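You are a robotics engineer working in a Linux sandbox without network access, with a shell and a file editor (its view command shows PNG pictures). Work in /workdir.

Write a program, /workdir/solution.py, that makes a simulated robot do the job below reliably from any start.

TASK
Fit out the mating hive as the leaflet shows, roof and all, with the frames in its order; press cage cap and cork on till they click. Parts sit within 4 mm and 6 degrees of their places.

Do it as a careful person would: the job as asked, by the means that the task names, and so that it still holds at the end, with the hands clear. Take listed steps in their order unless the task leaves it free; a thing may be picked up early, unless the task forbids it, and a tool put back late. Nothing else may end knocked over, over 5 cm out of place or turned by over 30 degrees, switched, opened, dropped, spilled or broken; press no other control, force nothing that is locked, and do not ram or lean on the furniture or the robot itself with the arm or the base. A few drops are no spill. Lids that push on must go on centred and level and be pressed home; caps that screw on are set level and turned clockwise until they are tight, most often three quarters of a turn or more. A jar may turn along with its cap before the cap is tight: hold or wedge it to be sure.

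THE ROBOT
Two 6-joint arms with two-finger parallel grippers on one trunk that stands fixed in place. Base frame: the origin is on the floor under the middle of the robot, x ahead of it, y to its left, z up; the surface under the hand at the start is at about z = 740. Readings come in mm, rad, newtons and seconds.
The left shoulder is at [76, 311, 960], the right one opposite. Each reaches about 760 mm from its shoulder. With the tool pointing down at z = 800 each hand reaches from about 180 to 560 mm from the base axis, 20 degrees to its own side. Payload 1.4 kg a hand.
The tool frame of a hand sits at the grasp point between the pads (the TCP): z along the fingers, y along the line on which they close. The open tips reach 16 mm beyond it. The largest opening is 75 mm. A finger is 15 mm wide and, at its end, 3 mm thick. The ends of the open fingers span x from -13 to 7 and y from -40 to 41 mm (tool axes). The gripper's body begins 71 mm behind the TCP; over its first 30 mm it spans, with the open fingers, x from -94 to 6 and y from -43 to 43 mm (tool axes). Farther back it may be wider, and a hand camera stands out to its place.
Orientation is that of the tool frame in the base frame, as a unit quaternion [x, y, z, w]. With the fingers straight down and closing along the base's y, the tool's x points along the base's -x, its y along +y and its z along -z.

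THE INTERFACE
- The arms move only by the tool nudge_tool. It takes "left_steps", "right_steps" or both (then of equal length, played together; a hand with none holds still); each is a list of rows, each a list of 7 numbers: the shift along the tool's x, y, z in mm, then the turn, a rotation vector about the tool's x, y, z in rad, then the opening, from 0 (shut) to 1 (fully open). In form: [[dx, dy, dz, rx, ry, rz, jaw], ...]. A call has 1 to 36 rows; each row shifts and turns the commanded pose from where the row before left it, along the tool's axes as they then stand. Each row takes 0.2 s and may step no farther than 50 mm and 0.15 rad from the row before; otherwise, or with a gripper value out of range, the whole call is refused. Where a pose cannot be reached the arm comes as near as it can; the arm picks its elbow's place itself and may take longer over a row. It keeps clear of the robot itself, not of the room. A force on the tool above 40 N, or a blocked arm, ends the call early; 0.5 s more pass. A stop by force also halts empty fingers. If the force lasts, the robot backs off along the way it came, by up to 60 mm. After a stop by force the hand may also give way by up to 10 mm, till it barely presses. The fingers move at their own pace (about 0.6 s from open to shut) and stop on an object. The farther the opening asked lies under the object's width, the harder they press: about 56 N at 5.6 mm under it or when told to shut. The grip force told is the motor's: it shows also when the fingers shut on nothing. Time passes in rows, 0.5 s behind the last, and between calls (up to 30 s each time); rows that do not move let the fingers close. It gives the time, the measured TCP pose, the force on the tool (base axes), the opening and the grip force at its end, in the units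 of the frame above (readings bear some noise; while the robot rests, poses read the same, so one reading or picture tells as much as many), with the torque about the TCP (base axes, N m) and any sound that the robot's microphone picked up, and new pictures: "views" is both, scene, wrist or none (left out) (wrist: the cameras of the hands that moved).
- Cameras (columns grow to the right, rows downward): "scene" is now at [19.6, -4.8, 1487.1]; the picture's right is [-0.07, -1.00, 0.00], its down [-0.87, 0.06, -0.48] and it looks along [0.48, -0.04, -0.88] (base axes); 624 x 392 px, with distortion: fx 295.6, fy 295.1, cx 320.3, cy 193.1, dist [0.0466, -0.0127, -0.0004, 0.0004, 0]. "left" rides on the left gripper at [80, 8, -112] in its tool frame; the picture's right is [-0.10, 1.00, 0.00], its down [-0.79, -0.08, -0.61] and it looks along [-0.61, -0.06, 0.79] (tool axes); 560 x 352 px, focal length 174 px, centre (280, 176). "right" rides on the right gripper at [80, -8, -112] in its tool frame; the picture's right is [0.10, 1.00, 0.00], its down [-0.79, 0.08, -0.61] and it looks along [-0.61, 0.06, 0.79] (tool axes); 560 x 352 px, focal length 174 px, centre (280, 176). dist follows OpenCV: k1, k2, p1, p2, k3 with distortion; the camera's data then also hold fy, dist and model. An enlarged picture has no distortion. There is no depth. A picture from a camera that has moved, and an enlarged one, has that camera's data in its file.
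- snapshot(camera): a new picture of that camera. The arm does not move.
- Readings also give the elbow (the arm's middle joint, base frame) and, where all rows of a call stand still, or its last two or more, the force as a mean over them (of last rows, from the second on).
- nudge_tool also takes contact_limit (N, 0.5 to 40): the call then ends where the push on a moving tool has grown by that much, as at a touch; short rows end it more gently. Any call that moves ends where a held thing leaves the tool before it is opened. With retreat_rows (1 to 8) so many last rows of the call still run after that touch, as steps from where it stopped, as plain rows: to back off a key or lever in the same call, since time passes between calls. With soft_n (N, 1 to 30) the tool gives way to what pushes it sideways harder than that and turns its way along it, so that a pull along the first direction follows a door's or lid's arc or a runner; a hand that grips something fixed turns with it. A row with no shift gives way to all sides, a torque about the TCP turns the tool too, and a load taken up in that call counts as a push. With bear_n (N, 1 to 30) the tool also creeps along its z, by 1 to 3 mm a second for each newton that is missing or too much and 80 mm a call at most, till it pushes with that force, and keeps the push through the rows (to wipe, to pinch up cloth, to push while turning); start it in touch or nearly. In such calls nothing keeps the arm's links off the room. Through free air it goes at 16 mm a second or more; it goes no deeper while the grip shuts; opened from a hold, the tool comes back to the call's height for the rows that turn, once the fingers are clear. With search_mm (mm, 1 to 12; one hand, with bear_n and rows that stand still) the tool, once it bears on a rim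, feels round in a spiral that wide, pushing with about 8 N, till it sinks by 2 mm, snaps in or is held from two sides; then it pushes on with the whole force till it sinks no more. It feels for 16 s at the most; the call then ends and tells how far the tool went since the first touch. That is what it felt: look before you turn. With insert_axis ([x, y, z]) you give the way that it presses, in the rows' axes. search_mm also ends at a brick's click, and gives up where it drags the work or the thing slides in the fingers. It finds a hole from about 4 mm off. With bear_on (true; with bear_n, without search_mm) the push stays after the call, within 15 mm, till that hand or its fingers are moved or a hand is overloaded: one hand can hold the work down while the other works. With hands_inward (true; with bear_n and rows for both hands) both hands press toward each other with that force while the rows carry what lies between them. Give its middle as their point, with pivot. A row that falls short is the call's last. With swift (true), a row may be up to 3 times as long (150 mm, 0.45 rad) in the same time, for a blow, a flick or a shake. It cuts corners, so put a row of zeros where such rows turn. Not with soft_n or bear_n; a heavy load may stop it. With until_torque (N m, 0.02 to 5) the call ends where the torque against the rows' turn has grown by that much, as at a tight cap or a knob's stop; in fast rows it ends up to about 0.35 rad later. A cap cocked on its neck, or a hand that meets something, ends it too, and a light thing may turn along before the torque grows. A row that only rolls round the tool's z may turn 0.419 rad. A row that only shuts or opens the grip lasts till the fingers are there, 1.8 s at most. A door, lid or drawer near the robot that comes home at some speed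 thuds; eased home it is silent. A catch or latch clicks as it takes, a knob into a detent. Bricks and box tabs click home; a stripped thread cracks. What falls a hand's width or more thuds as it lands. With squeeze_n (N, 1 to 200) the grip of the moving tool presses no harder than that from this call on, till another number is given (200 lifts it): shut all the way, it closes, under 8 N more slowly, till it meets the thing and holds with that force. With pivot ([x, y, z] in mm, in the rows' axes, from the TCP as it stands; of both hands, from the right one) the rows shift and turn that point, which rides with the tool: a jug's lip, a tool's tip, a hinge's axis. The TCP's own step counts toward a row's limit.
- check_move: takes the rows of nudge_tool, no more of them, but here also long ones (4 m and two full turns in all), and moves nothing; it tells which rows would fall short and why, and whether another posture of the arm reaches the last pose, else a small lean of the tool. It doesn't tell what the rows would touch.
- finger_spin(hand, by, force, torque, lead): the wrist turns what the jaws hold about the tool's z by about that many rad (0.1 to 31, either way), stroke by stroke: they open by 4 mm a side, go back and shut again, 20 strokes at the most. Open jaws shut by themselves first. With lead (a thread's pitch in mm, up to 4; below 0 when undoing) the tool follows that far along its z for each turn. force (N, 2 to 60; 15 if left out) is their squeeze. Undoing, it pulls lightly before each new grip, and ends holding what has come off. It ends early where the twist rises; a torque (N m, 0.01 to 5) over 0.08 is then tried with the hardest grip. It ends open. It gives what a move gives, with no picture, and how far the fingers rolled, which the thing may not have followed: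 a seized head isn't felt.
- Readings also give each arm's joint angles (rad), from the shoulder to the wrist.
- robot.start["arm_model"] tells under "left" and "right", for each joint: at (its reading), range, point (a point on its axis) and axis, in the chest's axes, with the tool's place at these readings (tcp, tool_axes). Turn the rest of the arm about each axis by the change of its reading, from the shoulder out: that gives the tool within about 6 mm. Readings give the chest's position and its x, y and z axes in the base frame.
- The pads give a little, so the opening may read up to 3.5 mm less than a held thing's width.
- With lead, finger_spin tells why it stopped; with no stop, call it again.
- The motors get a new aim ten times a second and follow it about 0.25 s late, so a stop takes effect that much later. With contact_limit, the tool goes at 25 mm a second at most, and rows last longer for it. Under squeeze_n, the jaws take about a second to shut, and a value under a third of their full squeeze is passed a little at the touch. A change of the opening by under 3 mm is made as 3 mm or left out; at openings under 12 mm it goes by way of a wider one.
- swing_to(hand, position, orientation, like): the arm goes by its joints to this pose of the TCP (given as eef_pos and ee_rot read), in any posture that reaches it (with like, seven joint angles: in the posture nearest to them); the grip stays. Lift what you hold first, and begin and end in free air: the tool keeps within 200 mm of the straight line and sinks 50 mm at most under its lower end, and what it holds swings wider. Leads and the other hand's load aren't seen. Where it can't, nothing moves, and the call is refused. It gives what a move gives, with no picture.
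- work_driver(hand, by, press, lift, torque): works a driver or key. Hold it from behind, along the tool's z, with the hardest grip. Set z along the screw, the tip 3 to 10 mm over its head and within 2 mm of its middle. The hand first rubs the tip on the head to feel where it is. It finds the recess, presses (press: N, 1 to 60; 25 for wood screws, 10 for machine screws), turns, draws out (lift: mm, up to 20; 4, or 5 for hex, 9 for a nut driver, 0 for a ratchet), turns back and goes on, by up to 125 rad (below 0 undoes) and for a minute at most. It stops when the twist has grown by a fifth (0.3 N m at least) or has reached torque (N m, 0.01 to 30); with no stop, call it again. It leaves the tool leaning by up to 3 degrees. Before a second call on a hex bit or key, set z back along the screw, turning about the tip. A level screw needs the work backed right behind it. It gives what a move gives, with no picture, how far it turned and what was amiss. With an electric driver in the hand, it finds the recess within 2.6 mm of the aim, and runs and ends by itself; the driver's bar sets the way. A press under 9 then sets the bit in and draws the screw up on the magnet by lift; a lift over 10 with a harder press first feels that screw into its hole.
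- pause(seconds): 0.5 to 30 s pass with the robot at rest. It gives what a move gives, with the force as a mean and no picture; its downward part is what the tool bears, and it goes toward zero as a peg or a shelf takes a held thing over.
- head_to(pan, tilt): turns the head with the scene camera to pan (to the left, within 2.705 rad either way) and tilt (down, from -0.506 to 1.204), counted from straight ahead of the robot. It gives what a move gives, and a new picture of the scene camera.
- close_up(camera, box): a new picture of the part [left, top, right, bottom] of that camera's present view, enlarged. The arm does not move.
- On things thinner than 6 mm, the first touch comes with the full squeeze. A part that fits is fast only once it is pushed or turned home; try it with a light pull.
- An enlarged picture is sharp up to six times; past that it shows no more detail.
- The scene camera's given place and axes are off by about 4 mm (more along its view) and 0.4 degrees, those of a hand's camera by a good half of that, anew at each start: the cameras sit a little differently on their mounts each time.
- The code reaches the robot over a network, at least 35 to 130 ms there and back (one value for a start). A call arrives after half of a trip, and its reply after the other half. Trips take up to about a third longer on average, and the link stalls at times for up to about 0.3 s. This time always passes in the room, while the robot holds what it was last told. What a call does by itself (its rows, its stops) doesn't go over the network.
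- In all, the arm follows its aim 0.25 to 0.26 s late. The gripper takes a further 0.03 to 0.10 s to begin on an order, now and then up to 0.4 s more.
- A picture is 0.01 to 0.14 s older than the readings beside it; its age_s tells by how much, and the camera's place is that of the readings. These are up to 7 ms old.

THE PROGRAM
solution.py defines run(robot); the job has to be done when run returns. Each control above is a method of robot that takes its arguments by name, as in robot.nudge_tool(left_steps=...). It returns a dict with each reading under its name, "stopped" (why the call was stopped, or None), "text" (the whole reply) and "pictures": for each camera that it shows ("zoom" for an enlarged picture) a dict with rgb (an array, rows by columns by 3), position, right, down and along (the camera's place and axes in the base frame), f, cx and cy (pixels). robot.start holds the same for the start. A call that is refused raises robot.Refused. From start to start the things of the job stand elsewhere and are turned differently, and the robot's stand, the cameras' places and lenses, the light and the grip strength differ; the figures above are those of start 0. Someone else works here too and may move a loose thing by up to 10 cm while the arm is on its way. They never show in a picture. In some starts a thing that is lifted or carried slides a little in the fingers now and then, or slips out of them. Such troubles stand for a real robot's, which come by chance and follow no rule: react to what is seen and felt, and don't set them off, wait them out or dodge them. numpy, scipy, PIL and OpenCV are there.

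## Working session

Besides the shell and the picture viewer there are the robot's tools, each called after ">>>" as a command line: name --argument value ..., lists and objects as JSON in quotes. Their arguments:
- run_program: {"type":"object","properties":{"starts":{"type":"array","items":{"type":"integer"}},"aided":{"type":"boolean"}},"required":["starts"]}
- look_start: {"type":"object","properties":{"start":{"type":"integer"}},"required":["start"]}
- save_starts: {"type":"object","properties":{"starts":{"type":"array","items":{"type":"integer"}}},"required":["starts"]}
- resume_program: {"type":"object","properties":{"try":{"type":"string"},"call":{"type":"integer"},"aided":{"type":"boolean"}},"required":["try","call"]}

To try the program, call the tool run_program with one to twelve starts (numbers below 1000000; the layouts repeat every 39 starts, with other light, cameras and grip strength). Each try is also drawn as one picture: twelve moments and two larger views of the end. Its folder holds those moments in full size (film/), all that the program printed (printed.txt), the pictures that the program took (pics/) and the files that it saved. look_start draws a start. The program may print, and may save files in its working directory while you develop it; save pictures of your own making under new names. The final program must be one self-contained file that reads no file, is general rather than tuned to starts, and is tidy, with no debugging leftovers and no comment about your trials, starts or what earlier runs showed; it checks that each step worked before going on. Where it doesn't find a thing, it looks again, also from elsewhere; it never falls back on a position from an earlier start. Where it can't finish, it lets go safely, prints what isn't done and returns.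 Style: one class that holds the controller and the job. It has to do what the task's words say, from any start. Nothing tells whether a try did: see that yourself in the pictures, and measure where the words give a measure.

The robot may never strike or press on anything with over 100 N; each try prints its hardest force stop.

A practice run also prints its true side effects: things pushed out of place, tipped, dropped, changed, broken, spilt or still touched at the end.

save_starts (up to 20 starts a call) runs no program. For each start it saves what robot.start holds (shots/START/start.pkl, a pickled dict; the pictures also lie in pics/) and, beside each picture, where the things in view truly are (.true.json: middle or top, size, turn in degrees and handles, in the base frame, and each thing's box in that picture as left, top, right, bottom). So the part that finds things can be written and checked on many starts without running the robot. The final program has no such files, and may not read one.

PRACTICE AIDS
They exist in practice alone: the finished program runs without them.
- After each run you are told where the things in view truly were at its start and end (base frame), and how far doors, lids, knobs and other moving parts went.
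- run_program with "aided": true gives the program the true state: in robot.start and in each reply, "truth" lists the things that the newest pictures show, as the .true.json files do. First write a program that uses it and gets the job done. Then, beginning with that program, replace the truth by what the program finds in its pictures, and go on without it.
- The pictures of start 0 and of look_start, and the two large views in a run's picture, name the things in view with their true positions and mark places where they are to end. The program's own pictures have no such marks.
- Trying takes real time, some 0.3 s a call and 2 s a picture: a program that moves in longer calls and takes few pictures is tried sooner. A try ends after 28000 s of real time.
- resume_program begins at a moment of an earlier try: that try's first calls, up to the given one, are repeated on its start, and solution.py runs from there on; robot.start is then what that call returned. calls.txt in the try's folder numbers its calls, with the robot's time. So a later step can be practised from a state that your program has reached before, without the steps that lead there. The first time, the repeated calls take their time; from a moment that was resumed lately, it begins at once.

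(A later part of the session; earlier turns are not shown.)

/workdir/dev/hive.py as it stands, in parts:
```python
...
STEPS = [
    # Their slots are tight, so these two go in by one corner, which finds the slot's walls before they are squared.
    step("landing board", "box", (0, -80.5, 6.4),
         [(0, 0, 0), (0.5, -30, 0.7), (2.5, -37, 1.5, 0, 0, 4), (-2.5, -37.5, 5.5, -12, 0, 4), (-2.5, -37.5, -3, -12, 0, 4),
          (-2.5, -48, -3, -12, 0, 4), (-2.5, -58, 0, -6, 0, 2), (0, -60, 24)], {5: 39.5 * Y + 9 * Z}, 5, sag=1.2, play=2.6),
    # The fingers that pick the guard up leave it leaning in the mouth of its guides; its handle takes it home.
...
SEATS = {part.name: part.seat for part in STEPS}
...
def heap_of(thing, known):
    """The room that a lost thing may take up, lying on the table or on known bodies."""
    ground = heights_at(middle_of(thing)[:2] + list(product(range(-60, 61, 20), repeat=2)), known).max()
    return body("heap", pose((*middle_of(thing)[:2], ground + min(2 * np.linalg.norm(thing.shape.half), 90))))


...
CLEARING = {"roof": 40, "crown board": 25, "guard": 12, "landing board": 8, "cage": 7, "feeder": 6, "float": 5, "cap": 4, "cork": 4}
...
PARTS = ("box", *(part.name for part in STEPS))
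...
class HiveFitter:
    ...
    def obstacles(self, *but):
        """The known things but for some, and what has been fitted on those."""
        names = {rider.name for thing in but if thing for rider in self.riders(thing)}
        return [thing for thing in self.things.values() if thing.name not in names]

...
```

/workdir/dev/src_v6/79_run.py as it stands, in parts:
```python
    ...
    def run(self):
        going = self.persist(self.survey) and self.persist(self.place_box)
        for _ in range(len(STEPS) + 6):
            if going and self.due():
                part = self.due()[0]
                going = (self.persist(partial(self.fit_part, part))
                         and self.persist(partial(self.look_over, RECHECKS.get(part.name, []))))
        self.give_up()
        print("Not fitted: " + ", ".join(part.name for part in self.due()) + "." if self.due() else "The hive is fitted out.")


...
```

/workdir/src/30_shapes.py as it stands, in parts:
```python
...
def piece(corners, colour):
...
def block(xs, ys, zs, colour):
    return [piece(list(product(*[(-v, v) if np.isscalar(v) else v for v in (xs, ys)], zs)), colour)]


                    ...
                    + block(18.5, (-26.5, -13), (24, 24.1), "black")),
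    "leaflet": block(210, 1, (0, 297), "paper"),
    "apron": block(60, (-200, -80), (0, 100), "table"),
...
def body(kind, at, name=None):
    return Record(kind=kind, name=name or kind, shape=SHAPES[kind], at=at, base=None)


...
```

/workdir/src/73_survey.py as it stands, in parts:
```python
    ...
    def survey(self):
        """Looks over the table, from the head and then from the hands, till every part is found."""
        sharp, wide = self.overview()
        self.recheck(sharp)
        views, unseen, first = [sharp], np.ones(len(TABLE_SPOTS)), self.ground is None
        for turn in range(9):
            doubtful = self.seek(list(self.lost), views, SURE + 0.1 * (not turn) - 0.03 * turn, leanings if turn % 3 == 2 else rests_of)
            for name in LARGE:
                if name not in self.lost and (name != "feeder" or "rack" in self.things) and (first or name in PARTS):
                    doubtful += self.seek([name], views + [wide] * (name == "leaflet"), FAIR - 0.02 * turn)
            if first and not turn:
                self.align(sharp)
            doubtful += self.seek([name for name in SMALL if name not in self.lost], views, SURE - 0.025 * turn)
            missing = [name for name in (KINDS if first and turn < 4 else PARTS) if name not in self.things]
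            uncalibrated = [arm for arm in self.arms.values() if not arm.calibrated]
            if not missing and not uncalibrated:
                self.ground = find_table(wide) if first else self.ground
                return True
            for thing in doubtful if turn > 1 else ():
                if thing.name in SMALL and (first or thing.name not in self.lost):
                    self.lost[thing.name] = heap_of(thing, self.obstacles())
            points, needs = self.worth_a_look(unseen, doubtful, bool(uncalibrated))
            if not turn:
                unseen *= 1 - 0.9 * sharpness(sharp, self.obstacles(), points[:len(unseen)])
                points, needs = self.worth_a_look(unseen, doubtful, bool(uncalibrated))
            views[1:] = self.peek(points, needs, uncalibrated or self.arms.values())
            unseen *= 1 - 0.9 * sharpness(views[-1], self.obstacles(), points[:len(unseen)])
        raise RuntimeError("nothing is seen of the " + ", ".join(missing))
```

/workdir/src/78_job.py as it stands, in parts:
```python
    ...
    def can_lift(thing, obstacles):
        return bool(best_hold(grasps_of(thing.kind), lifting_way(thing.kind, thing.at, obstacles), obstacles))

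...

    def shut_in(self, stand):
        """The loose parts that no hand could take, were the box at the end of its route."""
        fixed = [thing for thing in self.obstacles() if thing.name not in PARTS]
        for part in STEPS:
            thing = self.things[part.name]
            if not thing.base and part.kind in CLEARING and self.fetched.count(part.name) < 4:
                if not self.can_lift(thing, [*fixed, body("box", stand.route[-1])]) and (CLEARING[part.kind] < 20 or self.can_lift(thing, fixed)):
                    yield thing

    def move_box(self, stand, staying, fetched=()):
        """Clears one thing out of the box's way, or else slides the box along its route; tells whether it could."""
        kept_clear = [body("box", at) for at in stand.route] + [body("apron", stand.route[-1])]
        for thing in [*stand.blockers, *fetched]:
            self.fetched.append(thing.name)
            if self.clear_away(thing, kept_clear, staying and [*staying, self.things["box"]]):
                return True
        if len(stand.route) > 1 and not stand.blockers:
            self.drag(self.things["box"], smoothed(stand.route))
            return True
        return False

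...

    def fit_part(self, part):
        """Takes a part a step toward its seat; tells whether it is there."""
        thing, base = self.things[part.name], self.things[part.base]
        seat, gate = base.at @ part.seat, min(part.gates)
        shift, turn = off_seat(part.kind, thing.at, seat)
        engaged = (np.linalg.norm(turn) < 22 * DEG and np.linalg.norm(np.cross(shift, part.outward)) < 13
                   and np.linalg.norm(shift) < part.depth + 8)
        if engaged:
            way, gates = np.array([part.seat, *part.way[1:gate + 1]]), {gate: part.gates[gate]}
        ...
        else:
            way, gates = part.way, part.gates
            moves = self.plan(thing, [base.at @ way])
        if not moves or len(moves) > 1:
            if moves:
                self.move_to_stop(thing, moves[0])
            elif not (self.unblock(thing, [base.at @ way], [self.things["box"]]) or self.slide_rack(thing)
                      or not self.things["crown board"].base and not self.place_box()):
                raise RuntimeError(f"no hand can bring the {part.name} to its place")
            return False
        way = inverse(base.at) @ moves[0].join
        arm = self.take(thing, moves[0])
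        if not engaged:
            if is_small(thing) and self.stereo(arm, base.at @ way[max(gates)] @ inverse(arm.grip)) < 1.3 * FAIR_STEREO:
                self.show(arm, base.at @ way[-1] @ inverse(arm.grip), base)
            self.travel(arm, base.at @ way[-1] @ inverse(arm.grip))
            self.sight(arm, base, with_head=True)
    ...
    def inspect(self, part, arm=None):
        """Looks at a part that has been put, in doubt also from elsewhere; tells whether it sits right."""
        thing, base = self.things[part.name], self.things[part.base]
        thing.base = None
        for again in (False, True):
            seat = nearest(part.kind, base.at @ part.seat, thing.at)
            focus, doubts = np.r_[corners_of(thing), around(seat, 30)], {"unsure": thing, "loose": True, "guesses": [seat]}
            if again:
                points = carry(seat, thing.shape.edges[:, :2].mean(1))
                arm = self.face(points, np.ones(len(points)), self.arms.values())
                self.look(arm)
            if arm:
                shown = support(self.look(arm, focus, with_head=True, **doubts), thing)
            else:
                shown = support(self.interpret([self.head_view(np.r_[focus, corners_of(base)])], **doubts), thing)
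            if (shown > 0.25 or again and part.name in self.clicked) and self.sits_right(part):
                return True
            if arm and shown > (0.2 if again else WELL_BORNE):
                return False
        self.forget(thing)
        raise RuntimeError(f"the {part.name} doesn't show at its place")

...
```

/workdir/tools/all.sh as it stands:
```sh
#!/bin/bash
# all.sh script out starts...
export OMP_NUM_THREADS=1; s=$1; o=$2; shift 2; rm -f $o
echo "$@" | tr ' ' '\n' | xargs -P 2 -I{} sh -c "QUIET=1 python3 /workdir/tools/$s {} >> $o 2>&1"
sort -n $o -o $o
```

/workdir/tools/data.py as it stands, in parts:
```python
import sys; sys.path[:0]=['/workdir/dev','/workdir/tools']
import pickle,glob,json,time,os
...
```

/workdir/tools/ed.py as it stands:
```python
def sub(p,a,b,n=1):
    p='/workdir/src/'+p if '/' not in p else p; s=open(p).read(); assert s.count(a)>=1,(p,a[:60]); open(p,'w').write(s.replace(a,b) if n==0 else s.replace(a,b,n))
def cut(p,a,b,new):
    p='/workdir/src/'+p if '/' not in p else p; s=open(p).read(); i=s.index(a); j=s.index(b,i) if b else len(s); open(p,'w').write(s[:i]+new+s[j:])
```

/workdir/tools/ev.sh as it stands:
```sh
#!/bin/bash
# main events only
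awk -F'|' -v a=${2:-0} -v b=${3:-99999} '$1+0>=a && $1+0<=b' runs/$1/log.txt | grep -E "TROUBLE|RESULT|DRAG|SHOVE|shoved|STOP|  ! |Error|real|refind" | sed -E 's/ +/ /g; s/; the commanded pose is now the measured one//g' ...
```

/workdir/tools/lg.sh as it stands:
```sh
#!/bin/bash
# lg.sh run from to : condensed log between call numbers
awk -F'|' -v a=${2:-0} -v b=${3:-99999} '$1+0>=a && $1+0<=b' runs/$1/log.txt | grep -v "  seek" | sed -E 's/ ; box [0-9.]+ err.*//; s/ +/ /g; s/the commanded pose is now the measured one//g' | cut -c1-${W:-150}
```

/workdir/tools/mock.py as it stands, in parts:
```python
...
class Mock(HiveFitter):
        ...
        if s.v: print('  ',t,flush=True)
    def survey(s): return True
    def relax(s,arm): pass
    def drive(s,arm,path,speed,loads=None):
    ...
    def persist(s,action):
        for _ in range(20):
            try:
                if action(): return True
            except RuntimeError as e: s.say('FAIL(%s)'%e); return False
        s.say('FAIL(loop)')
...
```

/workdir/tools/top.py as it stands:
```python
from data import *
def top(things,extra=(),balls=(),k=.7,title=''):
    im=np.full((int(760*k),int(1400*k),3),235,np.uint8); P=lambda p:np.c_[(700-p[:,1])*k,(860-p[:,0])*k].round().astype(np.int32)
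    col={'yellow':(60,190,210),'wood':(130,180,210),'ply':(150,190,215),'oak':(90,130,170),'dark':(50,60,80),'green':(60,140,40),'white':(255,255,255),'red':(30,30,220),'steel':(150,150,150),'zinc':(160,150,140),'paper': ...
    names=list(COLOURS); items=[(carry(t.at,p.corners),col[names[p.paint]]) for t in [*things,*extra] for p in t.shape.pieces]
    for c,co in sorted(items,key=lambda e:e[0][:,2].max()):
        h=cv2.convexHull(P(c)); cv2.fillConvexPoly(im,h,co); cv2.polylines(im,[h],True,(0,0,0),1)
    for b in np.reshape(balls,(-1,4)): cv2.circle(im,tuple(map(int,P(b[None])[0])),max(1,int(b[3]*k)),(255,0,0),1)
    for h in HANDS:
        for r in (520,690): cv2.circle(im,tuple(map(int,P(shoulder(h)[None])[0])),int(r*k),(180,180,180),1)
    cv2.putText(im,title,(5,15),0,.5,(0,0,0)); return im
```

```bash
cd /workdir; export OMP_NUM_THREADS=1; python3 - <<'E'
import sys; sys.path[:0]=['/workdir/tools','/workdir']
from ed import *
sub('30_shapes.py','''    "leaflet": block(210, 1, (0, 297), "paper"),''','''    "leaflet": [piece([(x, *corner) for x in (-210, 210) for corner in ((0, 0), (0, 297), (239, 121))], "paper")],''')
sub('73_survey.py','''leanings if turn % 3 == 2 else rests_of)''','''leanings if turn in (2, 3, 6) else rests_of)''')
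sub('73_survey.py','''                    self.lost[thing.name] = heap_of(thing, self.obstacles())
''','''                    self.lost[thing.name] = heap_of(thing, self.obstacles())
            if first and turn == 2 and "guard" in missing and "parts block" in self.things:
                self.lost["guard"] = heap_of(self.things["parts block"], self.obstacles())
''')
cut('78_job.py','    def shut_in(self, stand):','    def move_box(','''    def shut_in(self, stand):
        """The loose parts that no hand could take when they are due, were the box at the end of its route."""
        fixed, hive = [thing for thing in self.obstacles() if thing.name not in PARTS], [body("box", stand.route[-1])]
        for part in STEPS:
            thing = self.things[part.name]
            if not thing.base and part.kind in CLEARING and part.kind != "roof" and self.fetched.count(part.name) < 4:
                if not self.can_lift(thing, fixed + hive) and (CLEARING[part.kind] < 20 or self.can_lift(thing, fixed)):
                    yield thing
            if part.name == "crown board":
                hive.append(body("roof", stand.route[-1] @ SEATS["roof"]))

''')
E
grep -n "shut_in" src/*.py; sed -n '/def layouts/,$p' tools/data.py
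```

```text
src/78_job.py:103:    def shut_in(self, stand):
src/78_job.py:131:            if self.move_box(stand, [], [] if stuck else list(self.shut_in(stand))):
def layouts():
    f='/workdir/dev/layouts.pkl'
    if not os.path.exists(f): pickle.dump([{n:(b.kind,b.at) for n,b in layout(s).items()} for s in range(39)],open(f,'wb'))
    return [{n:body(k,at,n) for n,(k,at) in L.items()} for L in pickle.load(open(f,'rb'))]
```

```bash
cd /workdir; export OMP_NUM_THREADS=1; python3 - <<'E'
import sys; sys.path[:0]=['/workdir/tools','/workdir']
from ed import *
sub('78_job.py',''' and part.kind != "roof" and self.fetched''',''' and self.fetched''')
sub('78_job.py','''    def fit_part(self, part):''','''    def fetch_shut_in(self):
        """Fetches one of the parts that the closed hive would shut in; tells whether none is left."""
        stand = Record(route=self.things["box"].at[None], blockers=[])
        return not self.move_box(stand, [], list(self.shut_in(stand)))

    def fit_part(self, part):''')
sub('78_job.py','''                raise RuntimeError(f"no hand can bring the {part.name} to its place")''','''                self.forget(thing)
                raise RuntimeError(f"no hand can bring the {part.name} to its place")''')
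sub('79_run.py','''                going = (self.persist(partial(self.fit_part, part))
''','''                going = ((part.name != "crown board" or self.persist(self.fetch_shut_in))
                         and self.persist(partial(self.fit_part, part))
''')
sub('../tools/mock.py','''    def survey(s): return True''','''    def survey(s): return True
    def forget(s,t): pass''')
E
python3 build.py hooks full; cd tools; QUIET=1 python3 mock.py 29; (nohup ./all.sh mock.py /tmp/m.txt $(seq 0 38) >/dev/null 2>&1 &)
```

```text
29 25s sim770 looks86 stop(float,r4) drag(box) stop(landi,l7) stop(landi,l2) lan:l10 gua:l8 gua:r1 fou:l7 bro:l10 sec:l7 hon:l8 fee:l11 flo:r3 cro:r2 stop(cage,l3) cag:l6 cor:r3 cap:r8 roo:r3Traceback (most recent call last):
  File "<stdin>", line 16, in <module>
  File "/workdir/tools/ed.py", line 2, in sub
    p='/workdir/src/'+p if '/' not in p else p; s=open(p).read(); assert s.count(a)>=1,(p,a[:60]); open(p,'w').write(s.replace(a,b) if n==0 else s.replace(a,b,n))
                                                  ~~~~^^^
FileNotFoundError: [Errno 2] No such file or directory: '../tools/mock.py'
```

```bash
cd /workdir; export OMP_NUM_THREADS=1; pkill -f all.sh; pkill xargs; pkill -f mock.py; sed -i 's/    def survey(s): return True/    def survey(s): return True\n    def forget(s,t): pass/' tools/mock.py; cd tools; (nohup ./all.sh mock.py /tmp/m.txt $(seq 0 38) >/dev/null 2>&1 &)
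```

```text
(no output)
```

>>> run_program --starts '[20,0,4,28,5,13,21,9]' --aided true

```text
start 20: the program ran to its end; ended at 1293 s after 945 calls; force stops 0; side effects: none; picture: runs/030_start20/film.png
truly, at the start (base frame, mm): hive box middle [436.0, 50.0, 807.0], turned -90.0 degrees; landing board middle [545.0, 288.0, 753.0], turned -9.0 degrees; mouse guard middle [428.0, 572.0, 745.0], turned 158.0 degrees; foundation frame middle [366.0, 400.0, 797.0], turned -88.0 degrees; brood frame middle [369.0, 320.0, 797.0], turned -88.0 degrees; brood frame middle [364.0, 440.0, 797.0], turned -88.0 degrees; honey frame middle [367.0, 360.0, 797.0], turned -88.0 degrees; frame feeder middle [370.0, 265.0, 797.0], turned -88.0 degrees; feeder float middle [295.0, 87.0, 782.0], turned -1.0 degrees; crown board middle [325.0, -298.0, 755.0], turned -91.0 degrees; queen cage middle [530.0, 500.0, 776.0], turned 41.0 degrees; hive roof middle [546.0, -264.0, 773.0], turned -99.0 degrees; cage cap middle [363.0, -111.0, 746.0], turned -8.0 degrees; feed cork middle [258.0, 177.0, 752.0], turned -6.0 degrees; frame rack middle [367.0, 350.0, 787.0], turned -88.0 degrees; parts block middle [550.0, 410.0, 752.0], turned -90.0 degrees
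truly, at the end (base frame, mm): hive box middle [356.0, 128.0, 807.0], turned -5.0 degrees; landing board middle [350.0, 53.0, 759.0], turned -5.0 degrees; mouse guard middle [347.0, 39.0, 794.0], turned -5.0 degrees; hive roof middle [356.0, 133.0, 900.0], turned -5.0 degrees; frame rack middle [367.0, 350.0, 787.0], turned -88.0 degrees
Trouble: the box isn't where it was.
Trouble: the left arm was stopped in row 9 (left hand): the held thing left the tool; the commanded pose is now the measured one.
Trouble: the roof doesn't go in.
The hive is fitted out.

start 0: the program ran to its end; ended at 1590 s after 684 calls; force stops 0; side effects: none; picture: runs/030_start0/film.png
truly, at the start (base frame, mm): hive box middle [496.0, 12.0, 807.0], turned -83.0 degrees; landing board middle [617.0, 245.0, 753.0], turned 170.0 degrees; mouse guard middle [760.0, 351.0, 745.0], turned -179.0 degrees; foundation frame middle [457.0, 357.0, 797.0], turned -97.0 degrees; brood frame middle [447.0, 278.0, 797.0], turned -97.0 degrees; brood frame middle [462.0, 397.0, 797.0], turned -97.0 degrees; honey frame middle [452.0, 317.0, 797.0], turned -97.0 degrees; frame feeder middle [321.0, 204.0, 787.0], turned 1.0 degrees; feeder float middle [642.0, -65.0, 782.0], turned 1.0 degrees; crown board middle [378.0, -388.0, 755.0], turned -86.0 degrees; queen cage middle [659.0, 61.0, 776.0], turned 108.0 degrees; hive roof middle [653.0, -393.0, 773.0], turned -35.0 degrees; cage cap middle [436.0, -223.0, 746.0], turned 62.0 degrees; feed cork middle [345.0, -88.0, 752.0], turned -13.0 degrees; frame rack middle [451.0, 307.0, 787.0], turned -97.0 degrees; parts block middle [600.0, 360.0, 752.0], turned -90.0 degrees
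truly, at the end (base frame, mm): hive box middle [438.0, -19.0, 807.0], turned -143.0 degrees; landing board middle [393.0, 42.0, 759.0], turned -143.0 degrees; mouse guard middle [793.0, 319.0, 745.0], turned -145.0 degrees; foundation frame middle [456.0, 357.0, 797.0], turned -97.0 degrees; brood frame middle [446.0, 278.0, 797.0], turned -97.0 degrees; brood frame middle [455.0, 397.0, 797.0], turned -97.0 degrees; honey frame middle [451.0, 317.0, 797.0], turned -97.0 degrees; frame feeder middle [398.0, 530.0, 787.0], turned 30.0 degrees; feeder float middle [642.0, -65.0, 782.0], turned 1.0 degrees; crown board middle [378.0, -388.0, 755.0], turned -86.0 degrees; queen cage middle [659.0, 61.0, 776.0], turned 108.0 degrees; hive roof middle [653.0, -393.0, 773.0], turned -35.0 degrees; cage cap middle [436.0, -223.0, 746.0], turned 62.0 degrees; feed cork middle [513.0, -286.0, 752.0], turned 123.0 degrees
Trouble: the landing board is gone.
Trouble: the landing board is gone.
Trouble: nothing is seen of the landing board.
Trouble: the left arm was short of its aim.
Trouble: the left arm was short of its aim.
Trouble: the left arm was short of its aim.
Trouble: the left arm was short of its aim.
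Trouble: the left arm was short of its aim.
Trouble: the left arm was short of its aim.
Trouble: the left arm was short of its aim.
Trouble: the left arm was short of its aim.
Not fitted: guard, foundation frame, brood frame, second brood frame, honey frame, feeder, float, crown board, cage, cork, cap, roof.

start 4: the program ran to its end; ended at 1140 s after 504 calls; force stops 0; side effects: none; picture: runs/030_start4/film.png
truly, at the start (base frame, mm): hive box middle [609.0, -92.0, 807.0], turned 59.0 degrees; landing board middle [694.0, 152.0, 753.0], turned -119.0 degrees; mouse guard middle [770.0, 388.0, 745.0], turned 135.0 degrees; foundation frame middle [437.0, 326.0, 797.0], turned -87.0 degrees; brood frame middle [441.0, 246.0, 797.0], turned -87.0 degrees; brood frame middle [435.0, 366.0, 797.0], turned -87.0 degrees; honey frame middle [439.0, 286.0, 797.0], turned -87.0 degrees; frame feeder middle [393.0, 58.0, 787.0], turned -166.0 degrees; feeder float middle [564.0, 154.0, 782.0], turned 167.0 degrees; crown board middle [437.0, -410.0, 755.0], turned -96.0 degrees; queen cage middle [626.0, 450.0, 776.0], turned 6.0 degrees; hive roof middle [709.0, -425.0, 773.0], turned 17.0 degrees; cage cap middle [409.0, -150.0, 746.0], turned -90.0 degrees; feed cork middle [407.0, -84.0, 752.0], turned -44.0 degrees; frame rack middle [440.0, 276.0, 787.0], turned -87.0 degrees
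truly, at the end (base frame, mm): hive box middle [398.0, -26.0, 807.0], turned -93.0 degrees; landing board middle [316.0, -20.0, 759.0], turned -95.0 degrees; mouse guard middle [563.0, 248.0, 753.0], turned -49.0 degrees; foundation frame middle [399.0, 329.0, 797.0], turned -86.0 degrees; brood frame middle [405.0, 246.0, 797.0], turned -89.0 degrees; brood frame middle [396.0, 369.0, 797.0], turned -86.0 degrees; honey frame middle [401.0, 289.0, 797.0], turned -85.0 degrees; frame feeder middle [693.0, 194.0, 787.0], turned -91.0 degrees; feeder float middle [563.0, 149.0, 782.0], turned 167.0 degrees; crown board middle [437.0, -410.0, 755.0], turned -96.0 degrees; queen cage middle [578.0, 354.0, 759.0], turned -30.0 degrees; hive roof middle [709.0, -425.0, 773.0], turned 17.0 degrees; cage cap middle [472.0, -241.0, 746.0], turned -94.0 degrees; feed cork middle [548.0, 381.0, 752.0], turned -22.0 degrees
Trouble: the left arm was stopped in row 20 (left hand): the held thing left the tool; the commanded pose is now the measured one.
Trouble: no hand can bring the guard to its place.
Trouble: no hand can bring the guard to its place.
Trouble: no hand can bring the guard to its place.
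Trouble: no hand can bring the guard to its place.
Trouble: no hand can bring the guard to its place.
Trouble: no hand can bring the guard to its place.
Trouble: no hand can bring the guard to its place.
Not fitted: guard, foundation frame, brood frame, second brood frame, honey frame, feeder, float, crown board, cage, cork, cap, roof.

start 28: the program ran to its end; ended at 1705 s after 1113 calls; force stops 0; side effects: none; picture: runs/030_start28/film.png
truly, at the start (base frame, mm): hive box middle [620.0, -50.0, 807.0], turned 156.0 degrees; landing board middle [673.0, 192.0, 753.0], turned -163.0 degrees; mouse guard middle [798.0, 279.0, 745.0], turned 7.0 degrees; foundation frame middle [462.0, 327.0, 797.0], turned -98.0 degrees; brood frame middle [451.0, 248.0, 797.0], turned -98.0 degrees; brood frame middle [468.0, 366.0, 797.0], turned -98.0 degrees; honey frame middle [457.0, 287.0, 797.0], turned -98.0 degrees; frame feeder middle [443.0, 193.0, 797.0], turned -98.0 degrees; feeder float middle [406.0, 68.0, 782.0], turned 8.0 degrees; crown board middle [448.0, -417.0, 755.0], turned -76.0 degrees; queen cage middle [584.0, 363.0, 776.0], turned 163.0 degrees; hive roof middle [675.0, -324.0, 773.0], turned -89.0 degrees; cage cap middle [435.0, -59.0, 746.0], turned -138.0 degrees; feed cork middle [411.0, -164.0, 752.0], turned 58.0 degrees; frame rack middle [455.0, 277.0, 787.0], turned -98.0 degrees
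truly, at the end (base frame, mm): hive box middle [462.0, -21.0, 807.0], turned -132.0 degrees; landing board middle [406.0, 30.0, 759.0], turned -132.0 degrees; mouse guard middle [396.0, 39.0, 794.0], turned -132.0 degrees; brood frame middle [471.0, -17.0, 824.0], turned -132.0 degrees; frame feeder middle [417.0, -80.0, 824.0], turned -132.0 degrees; crown board middle [465.0, -24.0, 890.0], turned -132.0 degrees; queen cage middle [455.0, 22.0, 861.0], turned 48.0 degrees; hive roof middle [466.0, -24.0, 900.0], turned 48.0 degrees
Trouble: the cap isn't where it was.
The hive is fitted out.

start 5: the program ran to its end; ended at 2333 s after 1357 calls; force stops 0; side effects: none; picture: runs/030_start5/film.png
truly, at the start (base frame, mm): hive box middle [577.0, -67.0, 807.0], turned 95.0 degrees; landing board middle [680.0, 192.0, 753.0], turned 66.0 degrees; mouse guard middle [541.0, 258.0, 745.0], turned 106.0 degrees; foundation frame middle [408.0, 303.0, 797.0], turned -87.0 degrees; brood frame middle [412.0, 223.0, 797.0], turned -87.0 degrees; brood frame middle [406.0, 343.0, 797.0], turned -87.0 degrees; honey frame middle [410.0, 263.0, 797.0], turned -87.0 degrees; frame feeder middle [403.0, -87.0, 787.0], turned 178.0 degrees; feeder float middle [338.0, 42.0, 782.0], turned 4.0 degrees; crown board middle [450.0, -450.0, 755.0], turned -66.0 degrees; queen cage middle [575.0, 355.0, 776.0], turned 96.0 degrees; hive roof middle [701.0, -433.0, 773.0], turned -98.0 degrees; cage cap middle [506.0, -274.0, 746.0], turned 159.0 degrees; feed cork middle [332.0, -210.0, 752.0], turned 82.0 degrees; frame rack middle [410.0, 253.0, 787.0], turned -87.0 degrees
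truly, at the end (base frame, mm): hive box middle [354.0, -10.0, 807.0], turned 93.0 degrees; landing board middle [450.0, -7.0, 758.0], turned 88.0 degrees; mouse guard middle [444.0, -5.0, 794.0], turned 93.0 degrees; hive roof middle [351.0, -11.0, 900.0], turned 93.0 degrees
Trouble: the foundation frame doesn't go in.
Trouble: no hand can bring the landing board to its place.
Trouble: no hand can bring the landing board to its place.
Trouble: no hand can bring the landing board to its place.
Trouble: no hand can bring the landing board to its place.
Trouble: no hand can bring the landing board to its place.
Trouble: no hand can bring the landing board to its place.
Trouble: no hand can bring the landing board to its place.
Trouble: no hand can bring the landing board to its place.
Not fitted: landing board.

start 13: the program ran to its end; ended at 648 s after 359 calls; force stops 0; side effects: none; picture: runs/030_start13/film.png
truly, at the start (base frame, mm): hive box middle [441.0, -139.0, 807.0], turned -89.0 degrees; landing board middle [645.0, -6.0, 753.0], turned -58.0 degrees; mouse guard middle [533.0, 321.0, 745.0], turned 85.0 degrees; foundation frame middle [411.0, 220.0, 797.0], turned -93.0 degrees; brood frame middle [407.0, 141.0, 797.0], turned -93.0 degrees; brood frame middle [413.0, 260.0, 797.0], turned -93.0 degrees; honey frame middle [409.0, 181.0, 797.0], turned -93.0 degrees; frame feeder middle [405.0, 86.0, 797.0], turned -93.0 degrees; feeder float middle [307.0, -281.0, 782.0], turned 170.0 degrees; crown board middle [377.0, -499.0, 755.0], turned -85.0 degrees; queen cage middle [684.0, 184.0, 776.0], turned -144.0 degrees; hive roof middle [589.0, -441.0, 773.0], turned -93.0 degrees; cage cap middle [395.0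, -334.0, 746.0], turned 27.0 degrees; feed cork middle [307.0, -56.0, 752.0], turned 55.0 degrees; frame rack middle [409.0, 171.0, 787.0], turned -93.0 degrees; parts block middle [600.0, 210.0, 752.0], turned -90.0 degrees
truly, at the end (base frame, mm): hive box middle [483.0, -117.0, 807.0], turned -126.0 degrees; landing board middle [422.0, -72.0, 759.0], turned -126.0 degrees; mouse guard middle [415.0, 410.0, 745.0], turned 80.0 degrees; foundation frame middle [411.0, 220.0, 797.0], turned -93.0 degrees; brood frame middle [407.0, 141.0, 797.0], turned -93.0 degrees; brood frame middle [413.0, 260.0, 797.0], turned -93.0 degrees; honey frame middle [409.0, 181.0, 797.0], turned -93.0 degrees; frame feeder middle [405.0, 86.0, 797.0], turned -93.0 degrees; feeder float middle [307.0, -281.0, 782.0], turned 170.0 degrees; crown board middle [377.0, -499.0, 755.0], turned -85.0 degrees; queen cage middle [684.0, 184.0, 776.0], turned -144.0 degrees; hive roof middle [589.0, -441.0, 773.0], turned -93.0 degrees; cage cap middle [395.0, -334.0, 746.0], turned 27.0 degrees; feed cork middle [389.0, -279.0, 752.0], turned -66.0 degrees
Trouble: the fingers met something by the guard.
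Trouble: the fingers met something by the guard.
Trouble: the fingers met something by the guard.
Trouble: the fingers met something by the guard.
Trouble: the fingers met something by the guard.
Trouble: the fingers met something by the guard.
Trouble: the fingers met something by the guard.
Trouble: the fingers met something by the guard.
Not fitted: guard, foundation frame, brood frame, second brood frame, honey frame, feeder, float, crown board, cage, cork, cap, roof.

start 21: the program ran to its end; ended at 2644 s after 1550 calls; force stops 0; side effects: none; picture: runs/030_start21/film.png
truly, at the start (base frame, mm): hive box middle [608.0, -37.0, 807.0], turned 166.0 degrees; landing board middle [696.0, 138.0, 753.0], turned 2.0 degrees; mouse guard middle [667.0, 252.0, 745.0], turned -83.0 degrees; foundation frame middle [434.0, 305.0, 797.0], turned -93.0 degrees; brood frame middle [429.0, 225.0, 797.0], turned -93.0 degrees; brood frame middle [436.0, 345.0, 797.0], turned -93.0 degrees; honey frame middle [432.0, 265.0, 797.0], turned -93.0 degrees; frame feeder middle [457.0, 489.0, 787.0], turned -103.0 degrees; feeder float middle [408.0, 26.0, 782.0], turned 7.0 degrees; crown board middle [425.0, -360.0, 755.0], turned -94.0 degrees; queen cage middle [580.0, 506.0, 776.0], turned 63.0 degrees; hive roof middle [640.0, -336.0, 773.0], turned -95.0 degrees; cage cap middle [416.0, -203.0, 746.0], turned -55.0 degrees; feed cork middle [418.0, -129.0, 752.0], turned -18.0 degrees; frame rack middle [431.0, 255.0, 787.0], turned -93.0 degrees
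truly, at the end (base frame, mm): hive box middle [482.0, -36.0, 807.0], turned -121.0 degrees; landing board middle [417.0, 3.0, 759.0], turned -121.0 degrees; mouse guard middle [406.0, 11.0, 794.0], turned -121.0 degrees; brood frame middle [492.0, -30.0, 824.0], turned -121.0 degrees; frame feeder middle [446.0, -100.0, 824.0], turned -121.0 degrees; crown board middle [486.0, -39.0, 890.0], turned -121.0 degrees; queen cage middle [468.0, 4.0, 861.0], turned 56.0 degrees; hive roof middle [640.0, -336.0, 773.0], turned -95.0 degrees; cage cap middle [416.0, -203.0, 746.0], turned -55.0 degrees; feed cork middle [470.0, -565.0, 752.0], turned 110.0 degrees
Trouble: the fingers met something by the landing board.
Trouble: the fingers met something by the landing board.
Trouble: the fingers met something by the landing board.
Trouble: the fingers met something by the landing board.
Trouble: the fingers met something by the landing board.
Trouble: the landing board isn't where it was.
Trouble: the fingers met something by the landing board.
Trouble: the float is gone.
Trouble: the cork is gone.
Trouble: nothing is seen of the cork.
Trouble: nothing is seen of the cork.
Trouble: nothing is seen of the cork.
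Trouble: nothing is seen of the cork.
Trouble: nothing is seen of the cork.
Trouble: nothing is seen of the cork.
Trouble: nothing is seen of the cork.
Not fitted: cork, cap, roof.

start 9: the program ran to its end; ended at 2221 s after 1010 calls; force stops 1, the hardest at 40 N; side effects: none; picture: runs/030_start9/film.png
truly, at the start (base frame, mm): hive box middle [409.0, 9.0, 807.0], turned -100.0 degrees; landing board middle [477.0, 230.0, 753.0], turned 93.0 degrees; mouse guard middle [516.0, 478.0, 760.0], turned -114.0 degrees; foundation frame middle [305.0, 433.0, 797.0], turned -86.0 degrees; brood frame middle [311.0, 353.0, 797.0], turned -86.0 degrees; brood frame middle [303.0, 473.0, 797.0], turned -86.0 degrees; honey frame middle [308.0, 393.0, 797.0], turned -86.0 degrees; frame feeder middle [315.0, 299.0, 797.0], turned -86.0 degrees; feeder float middle [236.0, 149.0, 782.0], turned 128.0 degrees; crown board middle [304.0, -292.0, 755.0], turned -88.0 degrees; queen cage middle [589.0, 183.0, 776.0], turned 51.0 degrees; hive roof middle [555.0, -331.0, 773.0], turned -7.0 degrees; cage cap middle [605.0, -154.0, 746.0], turned 107.0 degrees; feed cork middle [236.0, -18.0, 752.0], turned -166.0 degrees; frame rack middle [309.0, 383.0, 787.0], turned -86.0 degrees; parts block middle [461.0, 443.0, 752.0], turned -88.0 degrees
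truly, at the end (base frame, mm): hive box middle [385.0, -4.0, 807.0], turned -160.0 degrees; landing board middle [359.0, 66.0, 759.0], turned -160.0 degrees; mouse guard middle [354.0, 80.0, 794.0], turned -160.0 degrees; frame feeder middle [317.0, -35.0, 824.0], turned -160.0 degrees; crown board middle [385.0, -9.0, 890.0], turned -160.0 degrees; queen cage middle [398.0, 36.0, 861.0], turned 19.0 degrees; hive roof middle [556.0, -421.0, 773.0], turned -1.0 degrees; cage cap middle [535.0, -260.0, 746.0], turned -48.0 degrees; feed cork middle [236.0, -18.0, 752.0], turned -166.0 degrees; frame rack middle [309.0, 383.0, 787.0], turned -86.0 degrees; parts block middle [457.0, 443.0, 752.0], turned -88.0 degrees
Trouble: the right arm finds no way.
Trouble: the right arm finds no way.
Trouble: the right arm finds no way.
Trouble: the right arm was stopped in row 15 (right hand): the force on the tool passed its limit at 40 N (the readings are from after the stop); the commanded pose is now the measured one.
Trouble: no hand can bring the cork to its place.
Trouble: nothing is seen of the cork.
Trouble: nothing is seen of the cork.
Trouble: nothing is seen of the cork.
Trouble: nothing is seen of the cork.
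Trouble: nothing is seen of the cork.
Trouble: nothing is seen of the cork.
Trouble: nothing is seen of the cork.
Not fitted: cork, cap, roof.
```

```bash
cd /workdir; grep -E "FAIL|HIT|Trace" /tmp/m.txt | cut -c1-330; wc -l /tmp/m.txt; for k in 13 21; do echo == $k; W=110 tools/ev.sh 030_start$k | grep -v "RESULT.*True"; done
```

```text
1 485s sim309 looks34 stop(float,l4) drag(box) draw(landi,r120,0) drag(box) stop(cap,r9) stop(landi,r10) stop(landi,r5) lan:r9 drag(rack) drag(box) FAIL(no hand can bring the guard to its place)
3 238s sim294 looks32 stop(float,l5) stop(cap,r4) drag(box) stop(landi,l11) lan:r3 stop(feede,l1) gua:l5 drag(rack) FAIL(no hand can bring the guard to its place)
10 115s sim1061 looks122 stop(cap,r3) HIT(box -2 travel:1938<pinch:2257) stop(landi,r4) drag(box) stop(feede,l1) stop(landi,r2) lan:r9 stop(guard,l5) gua:l8 gua:r1 stop(found,l3) fou:l9 stop(brood,l3) bro:l10 stop(secon,l3) sec:r8 stop(honey,l3) hon:r4 fee:l10 stop(float,r15) flo:r3 stop(crown,r5) cro:r2 stop(cage,l4) cag:l7 sto
11 53s sim572 looks61 stop(float,l20) drag(box) stop(landi,r3) lan:r2 gua:l7 gua:r2 fou:l3 bro:l3 sec:l3 hon:l4 fee:l5 flo:l4 cro:r4 drag(rack) FAIL(no hand can bring the cage to its place)
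16 436s sim317 looks42 stop(float,l5) stop(feede,l3) drag(box) draw(cage,r20,-0) stop(cage,r27) stop(cap,r3) stop(cap,r3) stop(cap,r3) stop(cap,r3) drag(box) drag(rack) drag(box) FAIL(no hand can bring the landing board to its place)
27 357s sim1013 looks115 stop(cap,r3) draw(guard,l120,-0) shove(guard,l100,-64) stop(cap,r3) stop(cap,r3) stop(cap,r3) drag(box) stop(float,l2) shove(landi,l40,-12) stop(landi,l11) lan:l13 shove(guard,l80,-42) shove(guard,l20,2) shove(guard,l20,-1) stop(guard,l13) HIT(rack -2 glide:1904<pinch:2266) gua:l10 gua:r2 fou:l7 bro:l7 s
38 85s sim867 looks96 stop(cork,r2) draw(landi,l120,0) shove(guard,l60,27) drag(box) stop(float,r3) stop(cage,r5) draw(landi,l40,0) stop(landi,l15) HIT(feeder -1 glide:1904<pinch:2260) lan:l12 stop(guard,l5) gua:l8 gua:r1 fou:l8 bro:l8 sec:l9 hon:l11 fee:l11 flo:r3 cro:r3 cag:r6 cor:r3 cap:r10 roo:r12
39 /tmp/m.txt
== 13
39|172 STOP landing board [690 340 740]
68|236 SHOVE guard left bearing [-99 68 0] [0]
77|274 refind guard 0.65 [4 24 0 0 0 -1] err[2.4 0.4 1.1] tilt 60/60
77|274 shoved [-112 88 0] [-5]
77|274 DRAG box [40 20 0 0 0 -36]
95|308 STOP cork [390 -280 740]
120|351 STOP landing board [650 380 740]
194|461 STOP guard [545 353 744]
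203|476 TROUBLE the fingers met something by the guard
215|485 STOP guard [545 353 744]
226|501 TROUBLE the fingers met something by the guard
238|510 STOP guard [545 353 744]
248|524 TROUBLE the fingers met something by the guard
260|533 STOP guard [545 353 744]
270|548 TROUBLE the fingers met something by the guard
282|557 STOP guard [545 353 744]
293|574 TROUBLE the fingers met something by the guard
305|582 STOP guard [545 353 744]
313|595 TROUBLE the fingers met something by the guard
325|604 STOP guard [545 353 744]
335|619 TROUBLE the fingers met something by the guard
347|628 STOP guard [545 353 744]
354|639 TROUBLE the fingers met something by the guard
359|648 real 1031 cpu 184
== 21
19|39 STOP float [550 320 740]
45|85 STOP cork [470 -560 740]
69|126 SHOVE guard left [15 10 0] [4]
81|169 shoved [16 13 0] [9]
81|169 DRAG box [-120 0 0 0 0 72]
100|210 STOP landing board [610 140 740]
130|261 STOP landing board [570 200 740]
169|314 TROUBLE the fingers met something by the landing board
191|344 TROUBLE the fingers met something by the landing board
203|355 STOP landing board [570 200 740]
230|390 STOP landing board [570 200 740]
257|420 STOP landing board [570 200 740]
281|446 STOP landing board [570 200 740]
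309|477 STOP landing board [570 200 740]
337|508 STOP landing board [570 200 740]
362|535 STOP landing board [570 200 740]
395|578 TROUBLE the fingers met something by the landing board
407|588 STOP landing board [570 200 740]
433|623 STOP landing board [570 200 740]
462|655 STOP landing board [570 200 740]
488|683 STOP landing board [570 200 740]
528|732 TROUBLE the fingers met something by the landing board
552|763 TROUBLE the fingers met something by the landing board
564|774 STOP landing board [570 200 740]
567|781 refind landing board 0.40 [0 0 0 0 0 0] err[0.7 3.7 0]
593|812 STOP landing board [570 200 740]
600|818 refind landing board 0.23 [0 0 0 0 0 0] err[5.8 2.9 -3] tilt 5/0
625|847 refind landing board 0.23 [0 0 0 0 0 0] err[5.9 3.3 -3] tilt 5/0
628|855 refind landing board 0.08 [0 0 0 0 0 0] err[3.3 -18.2 -3] tilt 5/0
628|855 TROUBLE the landing board isn't where it was
640|867 refind landing board 0.38 [-1 22 0 0 0 -3] err[2.1 4.1 -3] tilt 5/0
640|867 STOP landing board [570 200 740]
645|878 refind landing board 0.21 [0 0 0 0 0 0] err[4.7 7.1 -3] tilt 5/0
678|922 TROUBLE the fingers met something by the landing board
790|1069 RESULT guard False [-0.7 -4.5 25.7] [12.2 2.9 -1.1]
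1129|1458 refind float 0.11 [0 0 0 0 0 0] err[-2 25.3 0]
1129|1458 TROUBLE the float is gone
1272|1727 refind cork 0.07 [0 0 0 0 0 0] err[5.8 7.6 0]
1272|1727 TROUBLE the cork is gone
1550|2644 real 3664 cpu 937
```

```bash
cd /workdir; W=140 tools/lg.sh 030_start13 194 250; echo; W=140 tools/lg.sh 030_start21 130 260 | grep -v settle
```

```text
194|461 look l [0.7 -0.7 0.3] 0.53 landi 0.52 rel[-0.1 -1.6 -0.1] tilt 2/1 TRUE[-0.6 -80.3 6.5] y0
194|461 RESULT landing board True [0.3 -1.1 0] [0 0 0.4]
194|461 STOP guard [545 353 744]
194|461 PINCH guard left cost 5.7 open [38 38] tool [0 -14 59] z [-2 0 -10] at [422 408 746]
196|468 look l [2.5 2.2 -2.6] 0.57 guard 0.67 err[5.4 2.8 1.1] tilt 60/60
198|470 look l [-0.1 0.3 -4.2] 0.78 guard 0.78 err[3.5 1.2 1.1] tilt 60/60
202|474 settle 3.7>2.2/4
203|476 opening 39.8
203|476 TROUBLE the fingers met something by the guard
208|485 SURVEY
215|485 STOP guard [545 353 744]
215|485 PINCH guard left cost 11.9 open [38 38] tool [0 -14 59] z [-2 0 -10] at [422 411 746]
217|490 look l [1 3.5 -2.5] 0.58 guard 0.68 err[5.4 3.1 1.1] tilt 60/60
219|493 settle 4.2>0.6/1
220|493 look l [0 -0.1 -3.9] 0.80 guard 0.80 err[3.5 2.2 1.1] tilt 60/60
224|497 settle 3.3>2.0/4
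226|501 opening 37.8
226|501 TROUBLE the fingers met something by the guard
231|510 SURVEY
238|510 STOP guard [545 353 744]
238|510 PINCH guard left cost 17.8 open [38 38] tool [0 -14 59] z [-2 0 -10] at [421 411 746]
240|516 look l [1.2 3.7 -2] 0.58 guard 0.69 err[5 3.4 1.1] tilt 60/60
242|518 settle 3.2>1.2/1
243|518 look l [-0.3 -0.2 -3.3] 0.79 guard 0.79 err[3.6 3.5 1.1] tilt 60/60
247|522 settle 3.6>2.7/4
248|524 opening 37.8
248|524 TROUBLE the fingers met something by the guard

130|261 look l [0.1 0.8 -2.1] 0.45 landi 0.53 err[-1.1 -0.9 0]
130|261 STOP landing board [570 200 740]
130|261 PINCH landing board left cost 4.9 open [40 40] tool [0 -35 31] z [4 0 -9] at [613 137 753]
132|267 look l [-1.7 0.7 -1.2] 0.59 landi 0.63 err[-1.1 0.8 0]
134|268 look l [0.2 -3.3 1.5] 0.62 landi 0.63 err[-0.5 1.3 0]
143|279 opening 12.7
146|285 look l [3 3.8 0.6] grip[2 1 -1 1 0 0] 0.53 landi 0.50 err[0.3 2.7 0.8] tilt 1/1
154|294 feed 2.5 [-1.7 -1.1 2.6 0 0.2 -0.1] [9 0 6]
158|299 look l [1 0.6 -1.3] 0.58 landi 0.55 err[0.3 2.4 0]
158|299 PINCH landing board left cost 22.8 open [40 40] tool [0 -37 26] z [0 -7 -7] at [569 201 753]
160|303 look l [1.9 -1.6 -0.6] 0.54 landi 0.58 err[0.1 1.8 0]
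163|306 look l [0.2 2.8 -1.2] 0.49 landi 0.55 err[-1.3 0.9 0]
169|314 opening 39.6
169|314 TROUBLE the fingers met something by the landing board
174|325 SURVEY
181|325 PINCH landing board left cost 28.6 open [40 40] tool [0 -37 26] z [0 -7 -7] at [569 202 753]
183|333 look l [1.5 1.9 -1.1] 0.54 landi 0.54 err[0.5 3.4 0]
187|338 look l [0.2 3 -0.8] 0.51 landi 0.53 err[-0.1 3.2 0]
191|344 opening 39.6
191|344 TROUBLE the fingers met something by the landing board
196|355 SURVEY
203|355 STOP landing board [570 200 740]
203|355 PINCH landing board left cost 3.7 open [40 40] tool [3 -30 32] z [2 0 -10] at [569 202 753]
205|362 look l [0 -0.1 1.7] 0.65 landi 0.47 err[0.8 3.7 0]
209|366 look l [-0.7 -1.4 -0.1] 0.63 landi 0.57 err[0.6 3.1 0]
214|372 opening 14.6
217|375 look l [-0.2 1.4 -0.2] grip[0 2 2 1 -2 -1] 0.59 landi 0.47 err[0.7 1.7 -1.1] tilt 1/2
226|386 feed 1.2 [-1.6 -0.4 1.1 0 0.2 0] [-16 3 3]
230|390 look l [-0.7 -1.7 -0.1] 0.67 landi 0.51 err[0.8 3.3 0]
230|390 STOP landing board [570 200 740]
230|390 PINCH landing board left cost 3.8 open [40 40] tool [3 -30 32] z [2 0 -10] at [569 199 753]
232|393 look l [0.3 1.3 0.2] 0.64 landi 0.46 err[0.2 3.2 0]
236|396 look l [-0.4 0.2 -0.3] 0.64 landi 0.62 err[0.3 2.4 0]
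242|404 opening 14.6
245|407 look l [0.2 -1.2 0.3] grip[0 3 2 1 -1 0] 0.60 landi 0.56 err[0.8 1.6 -0.7] tilt 1/2
253|416 feed 1.4 [1.3 -0.3 1.5 0.2 -0.3 0.1] [3 -2 2]
257|420 look l [-1 -1 -0.7] 0.67 landi 0.60 err[1.3 2.7 0]
257|420 STOP landing board [570 200 740]
257|420 PINCH landing board left cost 4.0 open [40 40] tool [3 -30 32] z [2 0 -10] at [571 198 753]
259|422 look l [0.1 1.4 0] 0.66 landi 0.50 err[1.1 2.7 0]
```

```bash
cd /workdir/tools; export OMP_NUM_THREADS=1; cat jl.py; cat st.py | head -30; python3 jl.py 030_start13 198 204 2>&1 | cut -c1-200; python3 lk.py 1.0 030_start13:198,220 030_start21:163,187
```

```text
"joint log: jl.py run hand from to"
from data import *
D=pickle.load(open('/workdir/runs/%s/data.pkl'%sys.argv[1],'rb')); h=sys.argv[2]; a,b=map(int,sys.argv[3:5]); P=None
f=lambda v,p=1:' '.join('%5.*f'%(p,x) for x in v)
for n,c,A,t in D['log']:
    aim,q,o,held,sag,slack,F,T=A[h]
    if a<=n<=b and c in('nudge_tool','swing_to') and P is not None:
        if n<a+3: print('q',f(q/DEG,0),'sag',f(sag/DEG),'slack',f(slack/DEG))
        print(n,'lead',f((aim-q)/DEG),'|dq',f((q-P)/DEG),'|d',f((forward(h,q)-forward(h,P))[:3,3]),'|F',F and f(F,0))
    P=q
from mock import *
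from top import top
def restore(S,verbose=True):
    m=Mock(0,verbose); m.things={n:Record(**{**vars(body(k,at,n)),'base':b}) for n,(k,at,b) in S['things'].items()}; m.ground,m.clicked,m.head=S['ground'],S['clicked'],S['head']
    for h,a in S['arms'].items(): vars(m.arms[h]).update({**a,'lens':m.arms[h].lens,'held':a['held'] and m.things[a['held']]})
    return m
def state(run,n): return pickle.load(open(f'/workdir/runs/{run}/state{n}.pkl','rb'))
def data(run): return pickle.load(open(f'/workdir/runs/{run}/data.pkl','rb'))
Traceback (most recent call last):
  File "/workdir/tools/jl.py", line 3, in <module>
    D=pickle.load(open('/workdir/runs/%s/data.pkl'%sys.argv[1],'rb')); h=sys.argv[2]; a,b=map(int,sys.argv[3:5]); P=None
                                                                                      ^^^
ValueError: not enough values to unpack (expected 2, got 1)
```

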